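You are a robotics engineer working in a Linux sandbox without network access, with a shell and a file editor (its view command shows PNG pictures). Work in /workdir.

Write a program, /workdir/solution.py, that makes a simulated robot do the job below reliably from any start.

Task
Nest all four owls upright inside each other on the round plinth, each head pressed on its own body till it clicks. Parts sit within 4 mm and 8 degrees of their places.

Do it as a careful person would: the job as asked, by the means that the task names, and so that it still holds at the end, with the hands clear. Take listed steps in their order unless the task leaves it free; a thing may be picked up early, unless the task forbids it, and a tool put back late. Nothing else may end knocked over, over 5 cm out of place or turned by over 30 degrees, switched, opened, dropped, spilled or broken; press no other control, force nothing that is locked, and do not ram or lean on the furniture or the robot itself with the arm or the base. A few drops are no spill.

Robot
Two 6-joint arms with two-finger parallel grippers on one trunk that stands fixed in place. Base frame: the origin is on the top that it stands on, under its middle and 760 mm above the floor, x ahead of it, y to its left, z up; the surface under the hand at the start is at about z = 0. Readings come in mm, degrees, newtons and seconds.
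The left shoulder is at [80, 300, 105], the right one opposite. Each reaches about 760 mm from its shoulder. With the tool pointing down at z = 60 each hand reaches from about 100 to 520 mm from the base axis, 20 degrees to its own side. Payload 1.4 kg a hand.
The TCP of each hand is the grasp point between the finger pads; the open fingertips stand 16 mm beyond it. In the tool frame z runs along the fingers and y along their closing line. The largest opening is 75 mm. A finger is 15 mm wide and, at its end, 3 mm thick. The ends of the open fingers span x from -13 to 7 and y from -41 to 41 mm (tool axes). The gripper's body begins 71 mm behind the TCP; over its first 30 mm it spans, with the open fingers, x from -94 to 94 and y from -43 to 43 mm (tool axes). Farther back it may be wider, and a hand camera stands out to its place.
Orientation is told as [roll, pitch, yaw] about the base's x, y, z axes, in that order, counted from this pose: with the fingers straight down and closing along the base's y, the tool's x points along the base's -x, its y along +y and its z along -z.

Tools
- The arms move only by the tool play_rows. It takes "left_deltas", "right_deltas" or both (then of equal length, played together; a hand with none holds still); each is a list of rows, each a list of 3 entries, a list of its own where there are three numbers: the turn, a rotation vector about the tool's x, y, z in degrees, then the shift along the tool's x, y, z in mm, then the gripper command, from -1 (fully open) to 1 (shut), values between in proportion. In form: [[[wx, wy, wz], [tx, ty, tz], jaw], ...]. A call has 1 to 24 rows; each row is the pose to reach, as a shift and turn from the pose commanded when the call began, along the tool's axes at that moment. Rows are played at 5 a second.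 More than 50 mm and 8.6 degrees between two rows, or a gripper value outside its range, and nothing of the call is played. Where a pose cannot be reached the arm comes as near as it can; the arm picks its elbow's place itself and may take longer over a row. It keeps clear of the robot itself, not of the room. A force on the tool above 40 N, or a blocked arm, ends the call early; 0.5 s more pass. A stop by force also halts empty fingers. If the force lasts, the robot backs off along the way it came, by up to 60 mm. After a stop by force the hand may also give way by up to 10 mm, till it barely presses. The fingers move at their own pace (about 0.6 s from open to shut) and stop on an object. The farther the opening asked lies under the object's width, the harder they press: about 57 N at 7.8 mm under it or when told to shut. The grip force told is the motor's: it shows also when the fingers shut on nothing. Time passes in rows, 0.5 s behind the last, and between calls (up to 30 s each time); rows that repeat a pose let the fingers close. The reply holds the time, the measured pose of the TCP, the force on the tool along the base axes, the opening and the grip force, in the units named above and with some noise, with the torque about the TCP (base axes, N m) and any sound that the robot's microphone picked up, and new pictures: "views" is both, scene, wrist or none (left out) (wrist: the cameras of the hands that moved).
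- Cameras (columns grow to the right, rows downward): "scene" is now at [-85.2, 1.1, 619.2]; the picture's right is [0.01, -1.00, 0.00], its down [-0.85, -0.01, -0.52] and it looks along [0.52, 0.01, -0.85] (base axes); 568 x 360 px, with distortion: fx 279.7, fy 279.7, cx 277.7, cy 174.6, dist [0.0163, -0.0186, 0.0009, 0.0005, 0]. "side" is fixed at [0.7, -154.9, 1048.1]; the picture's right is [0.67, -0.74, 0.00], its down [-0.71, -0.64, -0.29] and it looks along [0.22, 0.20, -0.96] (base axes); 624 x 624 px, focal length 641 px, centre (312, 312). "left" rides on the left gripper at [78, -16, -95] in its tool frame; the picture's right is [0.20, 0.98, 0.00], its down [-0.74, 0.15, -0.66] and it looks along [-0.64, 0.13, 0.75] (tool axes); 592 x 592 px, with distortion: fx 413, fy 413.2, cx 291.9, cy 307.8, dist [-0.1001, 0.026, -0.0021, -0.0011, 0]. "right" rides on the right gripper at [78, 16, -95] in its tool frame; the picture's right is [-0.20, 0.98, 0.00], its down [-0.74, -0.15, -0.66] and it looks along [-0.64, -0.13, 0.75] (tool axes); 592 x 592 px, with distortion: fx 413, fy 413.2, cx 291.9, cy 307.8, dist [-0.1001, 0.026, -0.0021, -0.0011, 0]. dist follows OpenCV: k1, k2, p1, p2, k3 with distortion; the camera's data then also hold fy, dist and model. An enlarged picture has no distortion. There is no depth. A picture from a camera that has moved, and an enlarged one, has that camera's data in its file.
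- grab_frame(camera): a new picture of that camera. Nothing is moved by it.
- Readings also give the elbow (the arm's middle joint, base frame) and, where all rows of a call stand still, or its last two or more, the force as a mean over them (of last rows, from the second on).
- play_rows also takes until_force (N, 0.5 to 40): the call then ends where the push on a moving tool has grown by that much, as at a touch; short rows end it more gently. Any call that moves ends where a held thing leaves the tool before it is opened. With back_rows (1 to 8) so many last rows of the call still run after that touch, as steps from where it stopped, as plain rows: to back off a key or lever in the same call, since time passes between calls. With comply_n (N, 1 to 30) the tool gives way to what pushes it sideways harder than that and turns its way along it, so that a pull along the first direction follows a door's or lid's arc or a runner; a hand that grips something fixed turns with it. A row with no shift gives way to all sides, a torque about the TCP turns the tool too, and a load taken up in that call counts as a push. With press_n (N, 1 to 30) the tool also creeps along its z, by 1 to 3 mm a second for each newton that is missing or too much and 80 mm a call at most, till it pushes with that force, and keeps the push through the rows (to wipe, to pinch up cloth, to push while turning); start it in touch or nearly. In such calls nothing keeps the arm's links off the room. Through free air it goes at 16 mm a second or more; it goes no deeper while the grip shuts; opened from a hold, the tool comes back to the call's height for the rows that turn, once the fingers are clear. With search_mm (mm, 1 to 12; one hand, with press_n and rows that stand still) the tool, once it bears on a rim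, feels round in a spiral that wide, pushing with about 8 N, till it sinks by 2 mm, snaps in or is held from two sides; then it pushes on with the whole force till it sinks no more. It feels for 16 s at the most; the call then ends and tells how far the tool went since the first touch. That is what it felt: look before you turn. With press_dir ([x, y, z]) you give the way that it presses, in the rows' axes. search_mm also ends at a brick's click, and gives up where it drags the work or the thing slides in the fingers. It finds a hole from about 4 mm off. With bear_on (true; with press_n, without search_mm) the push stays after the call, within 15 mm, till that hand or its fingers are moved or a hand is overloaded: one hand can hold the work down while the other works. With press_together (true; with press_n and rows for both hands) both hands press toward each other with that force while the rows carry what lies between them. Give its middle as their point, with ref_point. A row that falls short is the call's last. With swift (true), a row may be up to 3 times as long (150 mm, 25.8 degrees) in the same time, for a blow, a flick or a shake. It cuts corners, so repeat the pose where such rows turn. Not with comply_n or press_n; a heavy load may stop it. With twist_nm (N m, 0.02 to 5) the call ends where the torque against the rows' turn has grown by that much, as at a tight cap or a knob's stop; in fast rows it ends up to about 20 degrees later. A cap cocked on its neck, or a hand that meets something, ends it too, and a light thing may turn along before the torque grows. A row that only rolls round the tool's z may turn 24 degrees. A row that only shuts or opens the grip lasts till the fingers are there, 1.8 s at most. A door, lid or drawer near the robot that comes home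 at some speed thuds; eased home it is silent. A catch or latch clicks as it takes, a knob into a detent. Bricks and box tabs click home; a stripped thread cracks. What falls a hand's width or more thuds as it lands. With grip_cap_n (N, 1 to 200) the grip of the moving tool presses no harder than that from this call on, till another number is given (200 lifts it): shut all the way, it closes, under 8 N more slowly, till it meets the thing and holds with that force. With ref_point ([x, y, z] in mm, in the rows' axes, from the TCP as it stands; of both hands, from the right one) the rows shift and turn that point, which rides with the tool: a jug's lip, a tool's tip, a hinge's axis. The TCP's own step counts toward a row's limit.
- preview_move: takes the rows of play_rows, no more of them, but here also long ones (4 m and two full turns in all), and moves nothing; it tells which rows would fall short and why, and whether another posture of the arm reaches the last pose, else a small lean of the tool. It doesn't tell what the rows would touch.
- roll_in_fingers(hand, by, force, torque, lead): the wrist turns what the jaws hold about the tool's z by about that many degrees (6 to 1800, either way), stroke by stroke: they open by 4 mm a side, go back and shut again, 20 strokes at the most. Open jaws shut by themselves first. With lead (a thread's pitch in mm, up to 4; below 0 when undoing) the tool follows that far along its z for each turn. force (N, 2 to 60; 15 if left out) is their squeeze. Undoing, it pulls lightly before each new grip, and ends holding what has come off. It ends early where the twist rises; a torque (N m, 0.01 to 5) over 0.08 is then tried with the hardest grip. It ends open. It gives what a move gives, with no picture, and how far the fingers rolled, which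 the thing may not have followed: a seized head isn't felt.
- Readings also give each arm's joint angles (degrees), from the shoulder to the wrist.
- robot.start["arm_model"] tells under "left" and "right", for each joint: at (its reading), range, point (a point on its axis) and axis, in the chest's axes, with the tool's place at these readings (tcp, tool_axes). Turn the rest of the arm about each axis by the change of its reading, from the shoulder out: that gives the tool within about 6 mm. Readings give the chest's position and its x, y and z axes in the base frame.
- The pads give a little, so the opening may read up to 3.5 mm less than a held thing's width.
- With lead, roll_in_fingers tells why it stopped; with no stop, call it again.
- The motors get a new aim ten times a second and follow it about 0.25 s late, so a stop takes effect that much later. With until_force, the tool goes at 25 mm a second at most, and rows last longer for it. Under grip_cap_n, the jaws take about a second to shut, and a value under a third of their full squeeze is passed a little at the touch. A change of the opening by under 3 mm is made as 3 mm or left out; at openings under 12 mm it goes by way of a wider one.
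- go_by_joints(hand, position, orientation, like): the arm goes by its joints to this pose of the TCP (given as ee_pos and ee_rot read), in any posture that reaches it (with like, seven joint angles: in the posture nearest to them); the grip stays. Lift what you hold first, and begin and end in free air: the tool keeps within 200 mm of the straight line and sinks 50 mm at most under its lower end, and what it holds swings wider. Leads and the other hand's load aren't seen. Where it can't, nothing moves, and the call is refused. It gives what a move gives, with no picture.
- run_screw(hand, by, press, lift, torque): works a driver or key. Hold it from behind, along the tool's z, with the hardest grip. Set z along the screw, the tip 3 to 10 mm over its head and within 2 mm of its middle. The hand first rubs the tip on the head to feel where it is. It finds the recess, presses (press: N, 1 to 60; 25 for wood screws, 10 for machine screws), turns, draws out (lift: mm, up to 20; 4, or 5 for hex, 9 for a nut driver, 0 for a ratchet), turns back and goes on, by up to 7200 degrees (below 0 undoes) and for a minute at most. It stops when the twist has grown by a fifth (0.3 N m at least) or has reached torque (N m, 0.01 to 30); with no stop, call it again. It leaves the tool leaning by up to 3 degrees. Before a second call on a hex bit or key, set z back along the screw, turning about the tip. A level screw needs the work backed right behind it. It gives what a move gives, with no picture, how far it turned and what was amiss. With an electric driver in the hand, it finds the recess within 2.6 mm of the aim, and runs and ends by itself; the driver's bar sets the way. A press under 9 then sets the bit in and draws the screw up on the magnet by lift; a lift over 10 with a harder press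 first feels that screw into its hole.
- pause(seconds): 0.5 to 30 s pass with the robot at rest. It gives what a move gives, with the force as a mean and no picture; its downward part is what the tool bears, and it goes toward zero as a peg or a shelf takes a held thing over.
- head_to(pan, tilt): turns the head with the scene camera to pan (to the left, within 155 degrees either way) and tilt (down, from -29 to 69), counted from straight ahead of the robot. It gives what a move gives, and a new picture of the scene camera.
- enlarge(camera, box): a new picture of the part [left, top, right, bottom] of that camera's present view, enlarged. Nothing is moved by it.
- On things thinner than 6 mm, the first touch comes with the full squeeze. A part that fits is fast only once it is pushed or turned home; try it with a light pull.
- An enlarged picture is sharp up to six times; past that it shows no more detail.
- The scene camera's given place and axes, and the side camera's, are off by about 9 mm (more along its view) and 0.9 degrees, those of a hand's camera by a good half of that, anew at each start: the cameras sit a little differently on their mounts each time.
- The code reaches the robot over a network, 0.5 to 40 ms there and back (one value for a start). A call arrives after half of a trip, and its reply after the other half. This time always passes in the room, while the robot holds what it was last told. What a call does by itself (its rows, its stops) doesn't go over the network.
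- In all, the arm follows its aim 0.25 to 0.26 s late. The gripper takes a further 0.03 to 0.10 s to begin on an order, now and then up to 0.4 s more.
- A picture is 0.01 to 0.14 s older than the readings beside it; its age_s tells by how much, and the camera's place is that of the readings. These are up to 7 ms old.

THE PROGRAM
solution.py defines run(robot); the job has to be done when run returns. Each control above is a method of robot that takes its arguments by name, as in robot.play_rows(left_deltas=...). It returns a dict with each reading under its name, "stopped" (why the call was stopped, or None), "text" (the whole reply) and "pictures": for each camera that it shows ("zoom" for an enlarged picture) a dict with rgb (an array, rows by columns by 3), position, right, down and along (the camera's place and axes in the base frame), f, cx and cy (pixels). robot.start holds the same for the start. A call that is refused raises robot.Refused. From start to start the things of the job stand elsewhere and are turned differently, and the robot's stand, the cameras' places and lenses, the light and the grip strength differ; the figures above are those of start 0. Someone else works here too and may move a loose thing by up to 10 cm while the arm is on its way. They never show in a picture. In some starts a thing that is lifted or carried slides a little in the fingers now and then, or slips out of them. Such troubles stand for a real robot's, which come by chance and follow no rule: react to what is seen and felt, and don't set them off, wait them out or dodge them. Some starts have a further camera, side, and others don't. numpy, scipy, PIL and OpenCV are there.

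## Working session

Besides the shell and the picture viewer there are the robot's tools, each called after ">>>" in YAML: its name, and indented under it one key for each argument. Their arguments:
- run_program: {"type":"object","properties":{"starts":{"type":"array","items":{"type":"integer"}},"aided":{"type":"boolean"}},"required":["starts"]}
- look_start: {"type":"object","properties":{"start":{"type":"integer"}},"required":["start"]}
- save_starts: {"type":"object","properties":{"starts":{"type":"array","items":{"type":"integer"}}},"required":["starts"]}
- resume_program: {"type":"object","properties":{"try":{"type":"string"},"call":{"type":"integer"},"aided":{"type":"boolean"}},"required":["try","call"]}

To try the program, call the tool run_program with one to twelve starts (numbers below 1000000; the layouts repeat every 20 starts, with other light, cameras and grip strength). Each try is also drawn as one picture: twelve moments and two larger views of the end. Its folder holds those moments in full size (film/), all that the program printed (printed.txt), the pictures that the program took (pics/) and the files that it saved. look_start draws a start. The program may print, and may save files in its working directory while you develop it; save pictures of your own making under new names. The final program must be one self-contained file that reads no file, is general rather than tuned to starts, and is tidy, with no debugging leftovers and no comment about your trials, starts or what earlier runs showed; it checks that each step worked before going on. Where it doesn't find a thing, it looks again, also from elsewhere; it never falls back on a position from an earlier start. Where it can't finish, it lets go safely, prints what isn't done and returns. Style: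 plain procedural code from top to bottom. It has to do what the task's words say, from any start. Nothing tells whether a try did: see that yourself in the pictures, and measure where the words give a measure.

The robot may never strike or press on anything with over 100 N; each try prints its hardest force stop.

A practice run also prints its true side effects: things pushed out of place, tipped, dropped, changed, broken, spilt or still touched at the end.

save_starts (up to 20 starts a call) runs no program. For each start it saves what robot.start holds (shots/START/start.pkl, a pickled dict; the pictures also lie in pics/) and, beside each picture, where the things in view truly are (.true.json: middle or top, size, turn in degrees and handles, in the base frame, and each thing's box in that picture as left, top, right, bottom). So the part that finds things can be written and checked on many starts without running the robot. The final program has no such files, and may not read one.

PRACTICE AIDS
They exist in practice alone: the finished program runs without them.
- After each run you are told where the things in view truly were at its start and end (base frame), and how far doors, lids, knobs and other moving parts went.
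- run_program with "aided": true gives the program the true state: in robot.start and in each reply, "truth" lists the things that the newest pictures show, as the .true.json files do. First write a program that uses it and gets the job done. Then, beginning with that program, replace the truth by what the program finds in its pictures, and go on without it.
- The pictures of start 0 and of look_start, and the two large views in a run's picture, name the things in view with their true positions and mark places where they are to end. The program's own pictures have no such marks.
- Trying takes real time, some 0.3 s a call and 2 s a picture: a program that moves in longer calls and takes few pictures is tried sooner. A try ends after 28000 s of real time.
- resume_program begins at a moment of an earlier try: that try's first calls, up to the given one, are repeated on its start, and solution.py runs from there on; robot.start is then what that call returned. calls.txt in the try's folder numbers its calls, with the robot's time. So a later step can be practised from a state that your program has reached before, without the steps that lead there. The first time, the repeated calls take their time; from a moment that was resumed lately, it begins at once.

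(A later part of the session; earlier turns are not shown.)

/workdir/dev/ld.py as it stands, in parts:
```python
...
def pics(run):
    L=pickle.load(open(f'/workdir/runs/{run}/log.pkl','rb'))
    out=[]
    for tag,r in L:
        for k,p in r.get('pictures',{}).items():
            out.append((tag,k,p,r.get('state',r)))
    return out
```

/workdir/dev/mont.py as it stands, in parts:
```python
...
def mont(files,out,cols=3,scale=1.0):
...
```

View /tmp/a.png

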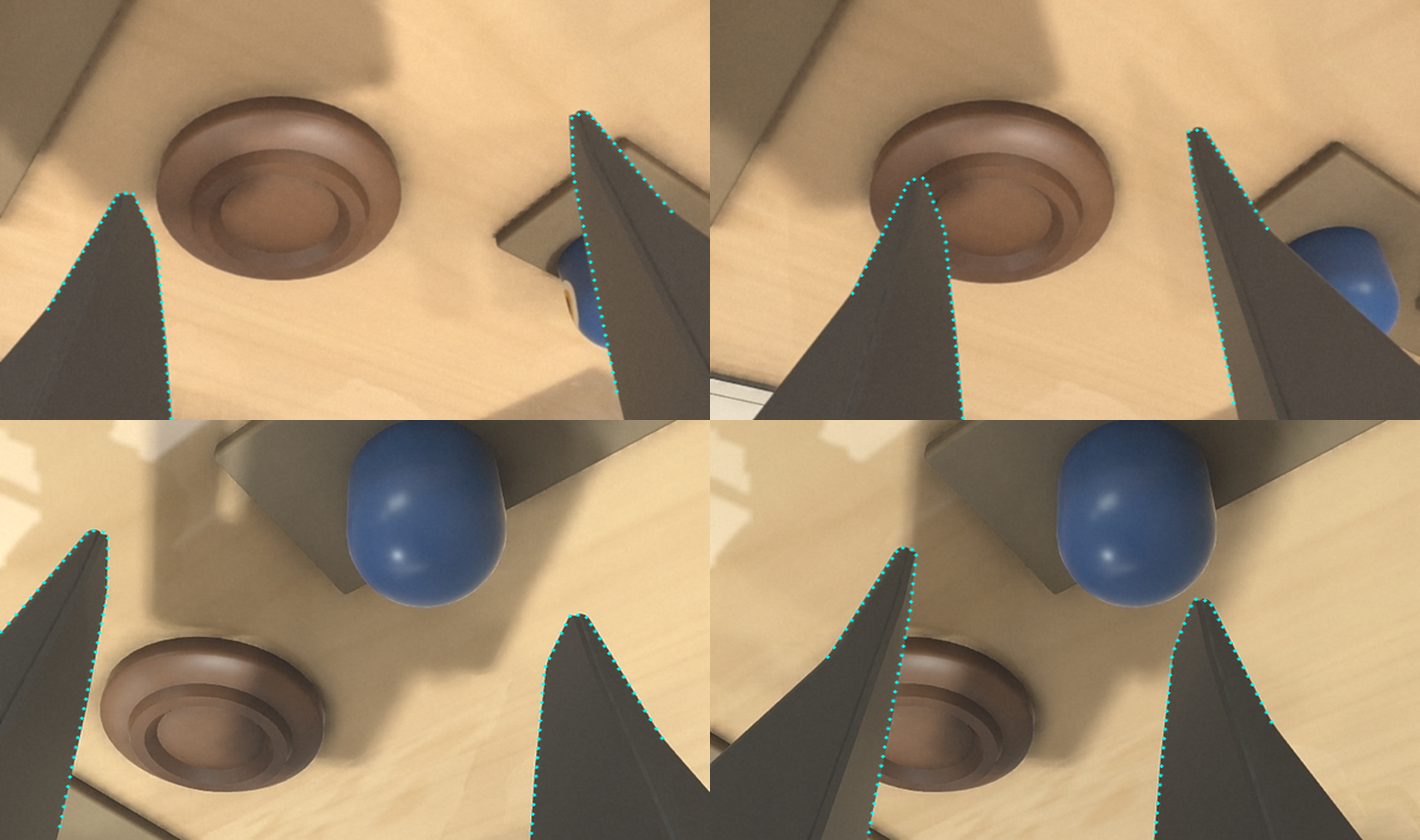

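```bash
cd /workdir; ls; ls dev runs; cat dev/base0.py; cat dev/ik0.py
```

```text
dev
pics
runs
shots
solution.py
start0
dev:
base0.py
colstat.py
e1.py
e2.py
e3.py
e4.py
ik0.py
kin.py
ld.py
mont.py
scat.py
t1.py
t2.py
t3.py
t4.py
t5.py
t6.py
v0.py
ws.py

runs:
002_start0
003_start0
004_start5
005_start5
006_start0
006_start11
import numpy as np, pickle
from scipy.spatial.transform import Rotation as Rot
R0=np.diag([-1.,1.,-1.])
def rpy(r): return Rot.from_euler('xyz',r,degrees=True).as_matrix()@R0
def to_rpy(R): return Rot.from_matrix(R@R0.T).as_euler('xyz',degrees=True)
def rv(v): return Rot.from_rotvec(v).as_matrix()
def logR(R): return Rot.from_matrix(R).as_rotvec()
S={}
LOG=[]
def note(r,tag=''):
    if 'left_ee_pos' in r: S['r']=r
    LOG.append((tag,{k:v for k,v in r.items()}))
    return r
def meas(h): return np.array(S['r'][h+'_ee_pos']),rpy(S['r'][h+'_ee_rot'])
def init(robot):
    S['robot']=robot; note(robot.start,'start')
    for h in ('left','right'):
        S[h]=meas(h); S[h+'j']=-1
def show(h,tag=''):
    p,R=meas(h);pc,Rc=S[h];r=S['r']
    print(tag,h,'t',r['clock'],'pos',p,'err',(p-pc).round(1),np.degrees(logR(R@Rc.T)).round(1),'F',r[h+'_wrist_force'],'open',r[h+'_opening'],r[h+'_grasp_force'],'q',r[h+'_joint angles'],r['stopped'])
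def move(h,p,R,jaw=None,step=30,hold=0,**kw):
    if jaw is not None: S[h+'j']=jaw
    p=np.array(p,float)
    p0,Rs=S[h]; w=logR(Rs.T@R)
    n=int(max(1,np.ceil(np.linalg.norm(p-p0)/step),np.ceil(np.degrees(np.linalg.norm(w))/8)))
    poses=[(p0+(p-p0)*k/n,Rs@rv(w*k/n)) for k in range(1,n+1)]+[(p,R)]*hold
    while poses:
        pc,Rc=S[h]
        rows=[[np.degrees(logR(Rc.T@b)).tolist(),(Rc.T@(a-pc)).tolist(),S[h+'j']] for a,b in poses[:24]]
        r=note(S['robot'].play_rows(**{h+'_deltas':rows},**kw),'move')
        S[h]=poses[:24][-1]; poses=poses[24:]
        if r['stopped']: print('STOP',r['text']); break
    return r
def joints(h,p,R):
    r=note(S['robot'].go_by_joints(hand=h,position=list(map(float,p)),orientation=to_rpy(R).tolist()),'joints')
    S[h]=(np.array(p,float),R); return r
def tool(yaw,lean): return rv([0,0,np.radians(yaw)])@rv([0,-np.radians(lean),0])@R0
def pix(c,P):
    d=np.array(P,float)-c['position']; z=d@c['along']
    x,y=d@c['right']/z,d@c['down']/z
    if 'dist' in c:
        k=c['dist'];r2=x*x+y*y;s=1+k[0]*r2+k[1]*r2*r2;x,y=x*s,y*s
    return c['f']*x+c['cx'],c['f']*y+c['cy'],c['f']/z
def zoom(cam,box,tag=''):
    r=S['robot'].enlarge(camera=cam,box=[int(b) for b in box]); r['state']={k:v for k,v in S['r'].items() if k!='pictures'}; note(r,tag); return r['pictures']['zoom']
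def grab(cam,tag=''):
    r=S['robot'].grab_frame(camera=cam); r['state']={k:v for k,v in S['r'].items() if k!='pictures'}; note(r,tag); return r['pictures'][cam]
def dump(): pickle.dump(LOG,open('log.pkl','wb'))
SIDE = {'left': 1.0, 'right': -1.0}
def joint_angles(hand, position, axes):
    side = SIDE[hand]
    mirror = np.array([1.0, -side, 1.0])
    x, z = axes[:, 0] * mirror, axes[:, 2] * mirror
    wrist = position * mirror - 44.0 * x - 166.3 * z - [60.0, -300.0, 105.0]
    q1 = np.arctan2(wrist[1], wrist[0])
    out, normal = np.array([np.cos(q1), np.sin(q1), 0]), np.array([-np.sin(q1), np.cos(q1), 0])
    link = unit(z - (z @ normal) * normal)
    r, h = (wrist - 74.0 * link) @ out - 20.0, (wrist - 74.0 * link)[2]
    bend = np.arccos(np.clip((r * r + h * h - 264.0 ** 2 - 252.2 ** 2) / (2 * 264.0 * 252.2), -1, 1))
    q2 = np.arctan2(r, h) - np.arctan2(252.2 * np.sin(bend), 264.0 + 252.2 * np.cos(bend))
    q3 = bend + np.radians(13.76)
    pitch = np.pi - np.arctan2(link @ out, -link[2])
    back = np.cross(normal, link)
    q6 = np.arctan2(x @ np.cross(z, back), x @ back)
    return np.degrees([q1, q2, q3, pitch - q2 - q3, np.pi / 2 - np.arcsin(z @ normal), q6])
def tool_pose(hand, angles):
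    q1, q2, q3, q4, q5, q6 = np.radians(angles)
    swing = turn([0, 0, q1])
    link = swing @ turn([0, q2 + q3 + q4 - np.pi, 0])
    axes = link @ turn([np.pi / 2 - q5, 0, 0]) @ turn([0, 0, -q6]) @ np.diag([-1.0, 1.0, -1.0])
    fore = q2 + q3 - np.radians(13.76)
    wrist = swing @ [20 + 264.0 * np.sin(q2) + 252.2 * np.sin(fore), 0, 264.0 * np.cos(q2) + 252.2 * np.cos(fore)]
    position = wrist + [60.0, -300.0, 105.0] - 74.0 * link[:, 2] + axes @ [44.0, 0, 166.3]
    mirror = np.array([1.0, -SIDE[hand], 1.0])
    return position * mirror, axes * np.outer(mirror, mirror)
```

```bash
cd /workdir; cat dev/v0.py; cat dev/t6.py; cat dev/ld.py dev/mont.py dev/kin.py
```

```text
import cv2
import numpy as np
from scipy.ndimage import uniform_filter1d
from scipy.spatial.transform import Rotation

UP = np.array([0.0, 0.0, 1.0])
TURN = np.linspace(0, 2 * np.pi, 96, endpoint=False)
COS, SIN = np.cos(TURN), np.sin(TURN)
PAINT = {'red': (1.0, -0.3, 0.17, 0.36), 'blue': (-0.6, -0.8, 0.33, 0.5),
         'green': (-1.0, 0.55, 0.1, 0.28), 'yellow': (-0.5, 1.0, 0.13, 0.33),
         'brown': (1.0, -0.62, 0.04, 0.1)}

def unit(v):
    return np.asarray(v, float) / max(np.linalg.norm(v), 1e-12)
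def turn(vector):
    return Rotation.from_rotvec(vector).as_matrix()
def angle(a, b):
    return np.degrees(np.arctan2(np.linalg.norm(np.cross(a, b)), np.dot(a, b)))
def across(axis):
    a = unit(np.cross(axis, [1.0, 0, 0] if abs(axis[0]) < 0.8 else [0, 1.0, 0]))
    return a, np.cross(axis, a)

def make_view(picture, table=None):
    rgb = np.ascontiguousarray(picture['rgb'])
    focal = np.array([picture['f'], picture.get('fy', picture['f'])], float)
    middle = np.array([picture['cx'], picture['cy']], float) - 0.5
    if picture.get('dist') is not None:
        matrix = np.array([[focal[0], 0, middle[0]], [0, focal[1], middle[1]], [0, 0, 1]])
        rgb = cv2.undistort(rgb, matrix, np.array(picture['dist'], float))
    logs = np.log(cv2.GaussianBlur(rgb.astype(np.float32), (0, 0), 0.8) + 6)
    a, b = logs[..., 0] - logs[..., 1], logs[..., 1] - logs[..., 2]
    if table is None:
        wood = (a > 0.02) & (a < 0.3) & (b > 0.16) & (b < 0.45) & (logs[..., 1] > 4.3)
        table = (np.median(a[wood]), np.median(b[wood])) if wood.sum() > 2000 else (0.17, 0.28)
    axes = np.array([picture['right'], picture['down'], picture['along']], float)
    u, _, v = np.linalg.svd(axes)
    return dict(rgb=rgb, image=np.dstack([logs[..., 1], a - table[0], b - table[1]]).astype(np.float32), table=table,
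                focal=focal, middle=middle, position=np.array(picture['position'], float), axes=u @ v)

def paint_share(image, colour):
    ka, kb, low, high = PAINT[colour]
    share = np.clip((ka * image[..., 1] + kb * image[..., 2] - low) / (high - low), 0, 1)
    if colour == 'yellow':
        share = share * np.clip((image[..., 1] + 0.2) / 0.1, 0, 1)
    if colour == 'brown':
        share = share * np.clip((0.36 - image[..., 1] + 0.3 * image[..., 2]) / 0.1, 0, 1)
    return share

def project(view, points):
    local = (points - view['position']) @ view['axes'].T
    return local[..., :2] / np.maximum(local[..., 2:], 1.0) * view['focal'] + view['middle']

def ray(view, pixel):
    return unit(np.append((np.asarray(pixel) - view['middle']) / view['focal'], 1.0) @ view['axes'])

def edges(view, part, centre, axis, count=120):
    """points, pixel normals, kind (0 paint, 1 mouth), profile index (float)"""
    a, b = across(axis)
    spokes = np.outer(COS, a) + np.outer(SIN, b)
    profile = part['profile']
    foot = centre - axis * part['height'] / 2
    cloud = (foot + profile[:, 1, None, None] * axis + profile[:, 0, None, None] * spokes).reshape(-1, 3)
    flat = project(view, cloud)
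    order = cv2.convexHull(flat.astype(np.float32), returnPoints=False)[:, 0]
    order = np.append(order, order[0])
    steps = np.diff(flat[order], axis=0)
    length = np.linalg.norm(steps, axis=1) + 1e-9
    run = np.append(0, np.cumsum(length))
    at = (np.arange(count) + 0.5) / count * run[-1]
    k = np.searchsorted(run, at) - 1
    share = ((at - run[k]) / length[k])[:, None]
    points = cloud[order[k]] * (1 - share) + cloud[order[k + 1]] * share
    normals = np.stack([steps[k, 1], -steps[k, 0]], 1) / length[k, None]
    normals *= np.sign(np.sum(normals * (flat[order[k]] - flat[order].mean(0)), 1))[:, None]
    index = np.stack([order[k] // len(TURN), order[k + 1] // len(TURN), share[:, 0]], 1)
    kinds = np.zeros(count, int)
    if 'open' not in part:
        return points, normals, kinds, index
    end = len(profile) - 1 if part['open'] > 0 else 0
    rim = foot + profile[end, 1] * axis
    if (view['position'] - rim) @ axis * part['open'] < 0:
        return points, normals, kinds, index
    keep = (index[:, 0] != end) | (index[:, 1] != end)
    found = [(points[keep], normals[keep], kinds[keep], index[keep])]
    for kind, radius, middle in ((0, profile[end, 0], rim), (1, part['mouth'], centre + axis * part['open'] * part['height'] / 2)):
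        ring = middle + radius * spokes
        seen = project(view, ring)
        along = np.roll(seen, -1, 0) - np.roll(seen, 1, 0)
        out = np.stack([along[:, 1], -along[:, 0]], 1) / (np.linalg.norm(along, axis=1)[:, None] + 1e-9)
        out *= np.sign(np.sum(out * (seen - seen.mean(0)), 1))[:, None]
        sight = view['position'] - ring
        sight /= np.linalg.norm(sight, axis=1)[:, None]
        keep = np.sum(sight * spokes, 1) > 0.08 if kind == 0 else sight @ axis * part['open'] > 0.15
        found.append((ring[keep], out[keep] * (1 if kind else -1), np.full(keep.sum(), kind), np.tile([end if kind == 0 else -1] * 2 + [0], (keep.sum(), 1))))
    return tuple(np.concatenate(x) for x in zip(*found))

def find_edges(view, part, points, normals, kinds, reach, scale):
    """offset in px of the edge along each normal, and its strength"""
    pixels = project(view, points)
    pace = max(1.0, reach * scale / 20)
    band = int(np.clip(round(1.5 * scale / pace), 2, 8))
    half = int(np.ceil(reach * scale / pace)) + band + 2
    t = np.arange(-half, half + 1) * pace
    side = np.stack([-normals[:, 1], normals[:, 0]], 1)
    lines = 0
    for shift in (-1.5, 0, 1.5):
        grid = (pixels[:, None] + t[None, :, None] * normals[:, None] + shift * side[:, None]).astype(np.float32)
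        lines = lines + cv2.remap(view['image'], grid[..., 0], grid[..., 1], cv2.INTER_LINEAR, borderMode=cv2.BORDER_REPLICATE) / 3
    slope = np.gradient(lines, axis=1)
    sharp = np.sqrt(slope[..., 0] ** 2 + 4 * slope[..., 1] ** 2 + 4 * slope[..., 2] ** 2)
    paint = paint_share(lines, part['colour'])
    total = np.cumsum(paint, 1)
    inner = (np.roll(total, 1, 1) - np.roll(total, band + 1, 1)) / band
    outer = (np.roll(total, -band - 1, 1) - np.roll(total, -1, 1)) / band
    mouth = (kinds == 1)[:, None]
    sharp = np.where(mouth, np.maximum(slope[..., 0], 0), sharp)
    score = sharp * np.where(mouth, 1 - np.maximum(inner, outer), np.clip(inner - outer, 0, 1))
    score[(sharp < np.roll(sharp, 1, 1)) | (sharp < np.roll(sharp, -1, 1))] = 0
    score[:, :band + 2] = score[:, -band - 2:] = 0
    best = np.argmax(score / (1 + (t / (reach * scale)) ** 2), 1)
    row = np.arange(len(best))
    before, peak, after = (sharp[row, np.clip(best + d, 0, 2 * half)] for d in (-1, 0, 1))
    offset = t[best] + pace * np.clip(0.5 * (before - after) / np.minimum(before - 2 * peak + after, -1e-9), -0.5, 0.5)
    height, width = view['image'].shape[:2]
    inside = (pixels > 4).all(1) & (pixels < [width - 5, height - 5]).all(1)
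    return offset, np.clip((score[row, best] - 0.01) / 0.03, 0, 1) * inside

def pixel_gradient(view, points, normals):
    local = (points - view['position']) @ view['axes'].T
    g = normals * view['focal']
    return (np.column_stack([g, -np.sum(g * local[:, :2], 1) / local[:, 2]]) / local[:, 2:]) @ view['axes']

def fit(view, part, centre, axis, reaches=(8, 8, 5, 5, 3, 3, 2, 2, 1.2, 1.2, 1, 1)):
    centre, axis = np.array(centre, float), unit(axis)
    for reach in reaches:
        scale = view['focal'][0] / max((centre - view['position']) @ view['axes'][2], 30)
        points, normals, kinds, _ = edges(view, part, centre, axis)
        offset, strength = find_edges(view, part, points, normals, kinds, reach, scale)
        g = pixel_gradient(view, points, normals) / scale
        a, b = across(axis)
        spin = np.cross(points - centre, g)
        jac = np.column_stack([g, spin @ a / 25, spin @ b / 25])
        miss = offset / scale
        step = np.zeros(5)
        for width in (reach, reach / 2, reach / 4, reach / 4):
            weight = strength / (1 + ((miss - jac @ step) / max(width / 2, 0.4 / scale)) ** 2) ** 2
            step = np.linalg.solve(jac.T @ (jac * weight[:, None]) + np.eye(5) * 0.003 * reach ** 2, jac.T @ (weight * miss))
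        centre = centre + step[:3]
        axis = turn((step[3] * a + step[4] * b) / 25) @ axis
    left = (miss - jac @ step)
    good = strength * (np.abs(left) < max(0.3, 0.9 / scale))
    return centre, axis, good.mean(), np.sqrt(np.sum(good * left ** 2) / max(good.sum(), 1))

def draw(view, part, centre, axis, img=None, reach=1.5):
    img = view['rgb'].copy() if img is None else img
    points, normals, kinds, _ = edges(view, part, centre, axis)
    scale = view['focal'][0] / ((centre - view['position']) @ view['axes'][2])
    offset, strength = find_edges(view, part, points, normals, kinds, reach, scale)
    for p, n, o, s in zip(project(view, points), normals, offset, strength):
        cv2.circle(img, tuple(np.round(p * 16).astype(int).tolist()), 18, (0, 255, 255) if s > 0.3 and abs(o) < max(0.9, 0.3 * scale) else (255, 0, 255), -1, cv2.LINE_AA, 4)
    return img

def body(colour, R, H, foot, knee):
    t = np.linspace(0, 1, 6)
    prof = [(R - foot * (1 - x) ** 2, knee * x) for x in t] + [(R, H - 4)]
    return dict(colour=colour, height=H, profile=np.array(prof), open=1, mouth=R - 4)
def head(colour, R, H, dome):
    t = np.radians([0, 12, 24, 36, 48, 60, 72, 82, 89])
    prof = [(R, 0)] + [(R * np.cos(x), H - dome + dome * np.sin(x)) for x in t]
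    return dict(colour=colour, height=H, profile=np.array(prof), open=-1, mouth=R - 2.3)
PARTS = {'large owl body': body('red', 29, 48, 8, 16), 'medium owl body': body('blue', 23.5, 40, 8, 20), 'small owl body': body('green', 18, 32, 7, 18),
         'large owl head': head('red', 29, 54, 26), 'medium owl head': head('blue', 23.5, 44, 21), 'small owl head': head('green', 18, 34, 16),
         'baby owl': dict(colour='yellow', height=44, profile=np.array([(7.5, 0), (9.5, 3), (11, 7), (12, 11), (12.5, 16)] + [(12.5 * np.cos(x), 33 + 11 * np.sin(x)) for x in np.radians([0, 15, 30, 45, 60, 75, 89])])),
         'owl plinth': dict(colour='brown', height=18, profile=np.array([(48, 0), (48, 8), (45, 11), (34, 18)]))}
from v0 import *; from ld import *; from mont import mont; from kin import rpy
from scipy.optimize import least_squares
import pickle
def hull(view,cloud,count):
    flat=project(view,cloud)
    order=cv2.convexHull(flat.astype(np.float32),returnPoints=False)[:,0];order=np.append(order,order[0])
    steps=np.diff(flat[order],axis=0);length=np.linalg.norm(steps,axis=1)+1e-9;run=np.append(0,np.cumsum(length))
    at=(np.arange(count)+0.5)/count*run[-1];k=np.searchsorted(run,at)-1;share=((at-run[k])/length[k])[:,None]
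    n=np.stack([steps[k,1],-steps[k,0]],1)/length[k,None];n*=np.sign(np.sum(n*(flat[order[k]]-flat[order].mean(0)),1))[:,None]
    return order[k],order[k+1],share,n
def corners(s,opening,sg):
    # s: tip thickness, thickness near 28, thickness far 28, far x at tip, far x at 28, gap at tip, gap at 28
    c=[]
    for z,xf,g,tn,tf in ((16,s[3],s[5],s[0],s[0]),(-12,s[4],s[6],s[1],s[2])):
        for x,t in ((7,tn),(xf,tf)):
            c+=[[x,sg*(opening/2+g),z],[x,sg*(opening/2+g+t),z]]
    return np.array(c,float)
D=[]
def add(p,st,h,key):
    v=make_view(p);R=rpy(st[h+'_ee_rot']);t=np.array(st[h+'_ee_pos'])
    v['position']=R.T@(v['position']-t);v['axes']=v['axes']@R
    v['position']=np.array([78,-16. if h=='left' else 16,-95])
    D.append(dict(v=v,o=st[h+'_opening'],key=key))
for i,(t,k,p,s) in enumerate([x for x in pics('005_start5') if x[0]=='fingers']):
    h='right' if i<3 else 'left'
    if s[h+'_opening']>10: add(p,s,h,(h,5))
for s in range(20):
    d=pickle.load(open(f'../shots/{s}/start.pkl','rb'))
    for h in ('left','right'): add(d['pictures'][h],d,h,(h,100+s))
shape=np.array([2.5,6,6,-8,-34,0,0.3])
def samples(d,shape):
    out=[]
    for sg in (-1,1):
        c=corners(shape,d['o'],sg);i,j,sh,n=hull(d['v'],c,70);keep=(i<4)|(j<4)
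        out.append((np.full(keep.sum(),sg),i[keep],j[keep],sh[keep],n[keep]))
    return [np.concatenate(x) for x in zip(*out)]
def pts(d,shape,S):
    C={sg:corners(shape,d['o'],sg) for sg in (-1,1)};A=np.array([C[-1],C[1]]);w=(S[0]>0).astype(int)
    return A[w,S[1]]*(1-S[3])+A[w,S[2]]*S[3]
def samp(img,px): return cv2.remap(img,px[...,0].astype(np.float32),px[...,1].astype(np.float32),cv2.INTER_LINEAR,borderMode=cv2.BORDER_REPLICATE)
g=np.arange(-14,14.1,1.4);G=np.stack(np.meshgrid(g,g,g),-1).reshape(-1,3)
for d in D:
    v=d['v'];d['b']=v['image'][...,0]+2*v['image'][...,2]
    S=samples(d,shape);X=pts(d,shape,S);px=project(v,X[None]-G[:,None]);sc=v['focal'][0]/130
    sco=np.clip(samp(d['b'],px+S[4]*sc)-samp(d['b'],px-S[4]*sc),-0.5,0.5).mean(1)
    d['off']=G[np.argmax(sco)].copy();d['sco']=sco.max()
for it in range(6):
    for d in D:
        v=d['v'];S=samples(d,shape);X=pts(d,shape,S);px=project(v,X-d['off']);sc=v['focal'][0]/130
        t=np.arange(-1.5*sc,1.5*sc,0.5);L=samp(d['b'],px[:,None]+t[None,:,None]*S[4][:,None]);gr=np.maximum(np.gradient(L,axis=1),0)**4+1e-12
        d['S']=S;d['e']=px+S[4]*((gr*t).sum(1)/gr.sum(1))[:,None];d['sc']=sc
    keys=sorted({d['key'] for d in D})
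    def res(x):
        return np.concatenate([np.sum((project(d['v'],pts(d,x[:7],d['S'])-x[7+3*keys.index(d['key']):][:3])-d['e'])*d['S'][4],1)/d['sc']*(3 if d['key'][1]<100 else 1) for d in D])
    x0=np.r_[shape,np.ravel([[d['off'] for d in D if d['key']==k][0] for k in keys])]
    r=least_squares(res,x0,loss='soft_l1',f_scale=0.15,max_nfev=6);shape=r.x[:7]
    for d in D: d['off']=r.x[7+3*keys.index(d['key']):][:3]
    print(shape.round(2),np.median(np.abs(r.fun)))
O=np.array([d['off'] for d in D]);print(O[:4].round(2),[d['off'].round(2) for d in D if d['key'][1]==105],O[4:].mean(0),O[4:].std(0),np.abs(O).max(0),min(d['sco'] for d in D))
ims=[]
for d in D[:4]:
    im=d['v']['rgb'].copy()
    for p in project(d['v'],pts(d,shape,d['S'])-d['off']): cv2.circle(im,tuple(np.round(p*16).astype(int).tolist()),14,(0,255,255),-1,cv2.LINE_AA,4)
    ims.append(im[100:450])
mont(ims,'/tmp/a.png',2,1.2)
import pickle,numpy as np
def pics(run):
    L=pickle.load(open(f'/workdir/runs/{run}/log.pkl','rb'))
    out=[]
    for tag,r in L:
        for k,p in r.get('pictures',{}).items():
            out.append((tag,k,p,r.get('state',r)))
    return out
import sys
from PIL import Image
def mont(files,out,cols=3,scale=1.0):
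    ims=[Image.open(f) if isinstance(f,str) else Image.fromarray(f) for f in files]
    ims=[i.resize((int(i.width*scale),int(i.height*scale)),Image.LANCZOS) for i in ims] if scale!=1 else ims
    w=max(i.width for i in ims); rows=[ims[k:k+cols] for k in range(0,len(ims),cols)]
    W=Image.new('RGB',(w*min(cols,len(ims)),sum(max(i.height for i in r) for r in rows)));y=0
    for r in rows:
        for k,i in enumerate(r): W.paste(i,(k*w,y))
        y+=max(i.height for i in r)
    W.save(out)
if __name__=='__main__':
    mont(sys.argv[4:],sys.argv[1],int(sys.argv[2]),float(sys.argv[3]))
import numpy as np, pickle
from scipy.spatial.transform import Rotation as Rot
R0=np.diag([-1.,1.,-1.])
def rpy(r): return Rot.from_euler('xyz',r,degrees=True).as_matrix()@R0
def rv(v): return Rot.from_rotvec(v).as_matrix()
def fk(m,q,chest=np.array([0,0,105.])):
    R=np.eye(3);t=np.zeros(3)
    for j in range(7):
        a=np.array(m['axis'][j])
        if not a.any(): continue
        a=a/np.linalg.norm(a)
        Rj=rv(a*np.radians(q[j]-m['at'][j])); p=np.array(m['point'][j])
        t=t+R@(p-Rj@p); R=R@Rj
    return R@np.array(m['tcp'])+t+chest, R@np.array(m['tool_axes']).T
if __name__=='__main__':
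    d=pickle.load(open('../shots/0/start.pkl','rb'))
    for s in range(20):
        e=pickle.load(open(f'../shots/{s}/start.pkl','rb'))
        for h in ('left','right'):
            p,R=fk(d['arm_model'][h],e[h+'_joint angles'])
            print(s,h,np.round(p-e[h+'_ee_pos'],1),np.round(np.degrees(Rot.from_matrix(R@rpy(e[h+'_ee_rot']).T).as_rotvec()),1), e[h+'_joint angles'])
    for h in ('left','right'):
        m=d['arm_model'][h]
        p,R=fk(m,[0,0,0,90,90,90,0]);print(p,R.round(3))
```

View /workdir/start0/pics/000_scene.png

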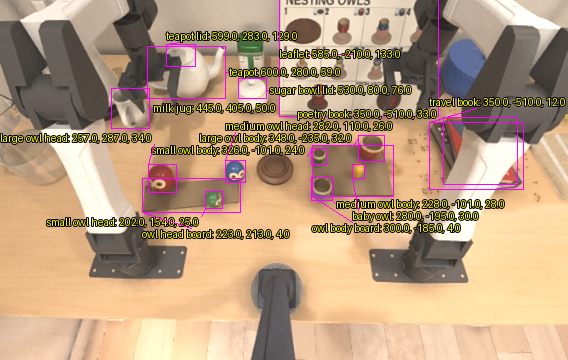

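```bash
cd /workdir; cat dev/e2.py; echo ------; cat dev/e3.py; echo -----; cat shots/0/pics/*scene.true.json | head -c 3000; ls runs/004_start5 runs/004_start5/pics | head -60
```

```text
def run(robot):
    init(robot)
    T={t['name']:t for t in robot.start['truth']}
    T['owl plinth']={'centre':[300,-40,9],'size':[96,96,18]}
    r=joints('right',[300,-420,150],tool(-20,15))
    r=joints('left',[280,400,170],tool(20,15))
    r=note(robot.head_to(pan=0,tilt=58)); c=r['pictures']['scene']
    names=[n for n in T if 'owl' in n and 'board' not in n]
    for n in names:
        u,v,s=pix(c,T[n]['centre']); zoom('scene',[u-40,v-26,u+40,v+26],n)
    for h in ('right','left'):
        sg=1 if h=='left' else -1
        for j in (1,0.5,0,-1):
            move(h,*S[h],jaw=j,hold=3); show(h); grab(h,'fingers')
        zoom(h,[110,150,470,400],'fingers')
        for n in names:
            if ('head' in n)!=(h=='left') and 'plinth' not in n: continue
            P=np.array(T[n]['centre'],float)
            az=np.degrees(np.arctan2(P[1]-300*sg,P[0]-60))
            for lean,back in ((-10,90),(25,120)):
                R=tool(az,lean)
                cam=R@np.array([78,-16*sg,-95.]); d=-cam/np.linalg.norm(cam)
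                p=P-back*d
                p[2]=max(p[2],105)
                move(h,p,R); show(h,n)
                w=grab(h,n)
                u,v,s=pix(w,P); k=s*max(T[n]['size'])*0.75+25
                zoom(h,[max(0,u-k),max(0,v-k),min(592,u+k),min(592,v+k)],n)
        move(h,[300,420*sg,160],tool(20*sg,15))
    dump()
------
def run(robot):
    init(robot)
    PL=np.array([300,-40,9.])
    joints('right',[300,-250,170],tool(10,15))
    joints('left',[300,250,170],tool(-10,15))
    for h,sg in (('right',-1),('left',1)):
        joints(h,[190,120*sg,140],tool(-50*sg,5))
        for j in (-1,-0.2,1):
            move(h,*S[h],jaw=j,hold=3); show(h); zoom(h,[120,120,472,472],'fingers')
        move(h,*S[h],jaw=-1,hold=1)
        if h=='left': joints('left',[300,250,170],tool(-10,15))
        else: joints('right',[300,-250,170],tool(10,15))
    r=note(robot.head_to(pan=0,tilt=52)); c=r['pictures']['scene']
    P=np.array([200,-20,280.]);los=unit(P-c['position'])
    z=unit(np.array([0.,1,0])-los[1]*los)
    for x in (los,-np.cross(los,z)):
        R=np.column_stack([x,np.cross(z,x),z])
        joints('right',P,R); show('right')
        u,v,s=pix(c,P-60*z); zoom('scene',[u-120,v-85,u+120,v+85],'side')
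        u,v,s=pix(c,P-10*z); zoom('scene',[u-50,v-35,u+50,v+35],'side')
    R=tool(45,15); p0=PL+[0,0,95]
    joints('right',p0+[0,0,40],R)
    move('right',p0,R); show('right')
    def look(tag):
        show('right',tag); zoom('right',[140,0,440,300],'step')
    look('0')
    for k in range(2):
        note(robot.pause(seconds=1)); show('right','pause')
    for d in ([1,0,0],[2,0,0],[3,0,0],[5,0,0],[8,0,0],[7,0,0],[6,0,0],[4,0,0],[2,0,0],[0,0,0],[0,2,0],[0,4,0],[0,6,0],[0,4,0],[0,2,0],[0,0,0],[0,0,-3],[0,0,-6],[0,0,-9],[0,0,-6],[0,0,-3],[0,0,0]):
        move('right',p0+d,R); look(str(d))
    for amp in (4,8):
      for d in ([10,0,0],[0,10,0],[0,0,10],[0,0,0]):
        move('right',p0+d,R); show('right','plain')
        pc,Rc=S['right']
        rows=[[[0,0,0],(Rc.T@np.array([1,0.2,0.6])*amp*f).tolist(),-1] for f in (1,-0.75,0.55,-0.4,0.25,-0.15,0)]
        note(robot.play_rows(right_deltas=rows)); show('right','dither')
    for d in ([10,0,0],[0,10,0],[0,0,10],[0,0,0],[1,0,0],[1,1,0]):
        joints('right',p0+d,R); look('joints'+str(d))
    dump()
-----
{"time_s": 0.0, "things": [{"name": "large owl body", "centre": [348.0, -235.0, 32.0], "size": [58.0, 57.0, 48.0], "yaw": -105.0, "tilt": 0, "foot_top_z": [8.0, 56.0], "box": [358, 135, 384, 161]}, {"name": "medium owl body", "centre": [228.0, -101.0, 28.0], "size": [47.0, 46.0, 40.0], "yaw": 88.0, "tilt": 0, "foot_top_z": [8.0, 48.0], "box": [311, 177, 332, 200]}, {"name": "small owl body", "centre": [326.0, -101.0, 24.0], "size": [36.0, 35.0, 32.0], "yaw": 38.0, "tilt": 0, "foot_top_z": [8.0, 40.0], "box": [311, 148, 326, 164]}, {"name": "baby owl", "centre": [280.0, -195.0, 30.0], "size": [25.0, 25.0, 44.0], "yaw": 149.0, "tilt": 0, "foot_top_z": [8.0, 52.0], "box": [352, 164, 364, 178]}, {"name": "large owl head",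 "centre": [257.0, 287.0, 34.0], "size": [58.0, 57.0, 54.0], "yaw": -105.0, "tilt": 16, "foot_top_z": [-2.0, 70.0], "box": [148, 164, 176, 192]}, {"name": "medium owl head", "centre": [282.0, 110.0, 26.0], "size": [47.0, 46.0, 44.0], "yaw": -64.0, "tilt": 12, "foot_top_z": [-2.0, 55.0], "box": [225, 160, 245, 182]}, {"name": "small owl head", "centre": [202.0, 154.0, 25.0], "size": [36.0, 35.0, 34.0], "yaw": -10.0, "tilt": 0, "foot_top_z": [8.0, 42.0], "box": [205, 191, 222, 208]}, {"name": "milk jug", "centre": [445.0, 405.0, 50.0], "size": [115.0, 75.0, 100.0], "yaw": -170.0, "tilt": 0, "foot_top_z": [0.0, 100.0], "handles": [[392.0, 396.0, 64.0]], "box": [111, 88, 149, 128]}, {"name": "owl body board", "centre": [300.0, -185.0, 4.0], "size": [190.0, 150.0, 8.0], "yaw": -90.0, "tilt": 0, "foot_top_z": [0.0, 8.0], "box": [312, 145, 393, 196]}, {"name": "teapot lid", "centre": [599.0, 283.0, 129.0], "size": [86.0, 86.0, 40.0], "yaw": 110.0, "tilt": 0, "foot_top_z": [109.0, 149.0], "handles": [[599.0, 283.0, 145.0]], "box": [166, 44, 195, 66]}, {"name": "leaflet", "centre": [585.0, -210.0, 133.0], "size": [420.0, 193.0, 265.0], "yaw": -90.0, "tilt": 0, "foot_top_z": [0.0, 265.0], "box": [279, -7, 438, 116]}, {"name": "teapot", "centre": [600.0, 280.0, 59.0], "size": [253.0, 140.0, 119.0], "yaw": 110.0, "tilt": 0, "foot_top_z": [0.0, 119.0], "handles": [[559.0, 394.0, 68.0]], "box": [147, 46, 225, 98]}, {"name": "owl head board", "centre": [223.0, 213.0, 4.0], "size": [230.0, 70.0, 8.0], "yaw": -83.0, "tilt": 0, "foot_top_z": [0.0, 8.0], "box": [142, 178, 240, 212]}, {"name": "poetry book", "centre": [350.0, -510.0, 33.0], "size": [125.0, 190.0, 18.0], "yaw": 85.0, "tilt": 0, "foot_top_z": [24.0, 42.0], "box": [443, 117, 517, 184]}, {"name": "travel book", "centre": [350.0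, -510.0, 12.0], "size": [140.0, 210.0, 24.0], "yaw": 98.0, "tilt": 0, "foot_top_z": [0.0, 24.0], "box": [429, 122, 523, 189]}, {"name": "sugar bowl lid", "centre": [530.0, 80.0, 76.0], "size": [78.0, 78.0, 36.0], "yaw": 90.0, "tilt": 0, "foot_top_z": [58.0, 94.0], "handles": [[530.0, 80.0, 90.0]], "box": [238, 78, 266, 98]}]}runs/004_start5:
calls.txt
film
film.png
log.pkl
pics
printed.txt
solution.py

runs/004_start5/pics:
000_left.json
000_left.png
000_right.json
000_right.png
000_scene.json
000_scene.png
000_side.json
000_side.png
003_scene.json
003_scene.png
004_zoom.json
004_zoom.png
005_zoom.json
005_zoom.png
006_zoom.json
006_zoom.png
007_zoom.json
007_zoom.png
008_zoom.json
008_zoom.png
009_zoom.json
009_zoom.png
010_zoom.json
010_zoom.png
011_zoom.json
011_zoom.png
013_right.json
013_right.png
015_right.json
015_right.png
018_right.json
018_right.png
020_right.json
020_right.png
021_zoom.json
021_zoom.png
023_right.json
023_right.png
024_zoom.json
024_zoom.png
027_right.json
027_right.png
028_zoom.json
028_zoom.png
030_right.json
030_right.png
031_zoom.json
031_zoom.png
033_right.json
033_right.png
```

```bash
cd /workdir/dev; python -c "
from ld import *; from mont import mont
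P=pics('004_start5')
Z=[(t,p['rgb']) for t,k,p,s in P if k=='zoom' and t!='fingers']
print([t for t,_ in Z]); print([z.shape for _,z in Z])
import cv2
mont([cv2.resize(z,(300,300)) for _,z in Z[8:]],'/tmp/a.png',6,1.0)
"
```

```text
['large owl body', 'medium owl body', 'small owl body', 'baby owl', 'large owl head', 'medium owl head', 'small owl head', 'owl plinth', 'large owl body', 'large owl body', 'medium owl body', 'medium owl body', 'small owl body', 'small owl body', 'baby owl', 'baby owl', 'owl plinth', 'owl plinth', 'large owl head', 'large owl head', 'medium owl head', 'medium owl head', 'small owl head', 'small owl head', 'owl plinth', 'owl plinth']
[(357, 568, 3), (357, 568, 3), (357, 568, 3), (357, 568, 3), (357, 568, 3), (357, 568, 3), (357, 568, 3), (357, 568, 3), (592, 592, 3), (592, 592, 3), (592, 592, 3), (592, 592, 3), (592, 592, 3), (592, 592, 3), (592, 592, 3), (592, 592, 3), (592, 592, 3), (592, 592, 3), (592, 592, 3), (592, 592, 3), (592, 592, 3), (592, 592, 3), (592, 592, 3), (592, 592, 3), (592, 592, 3), (592, 592, 3)]
```

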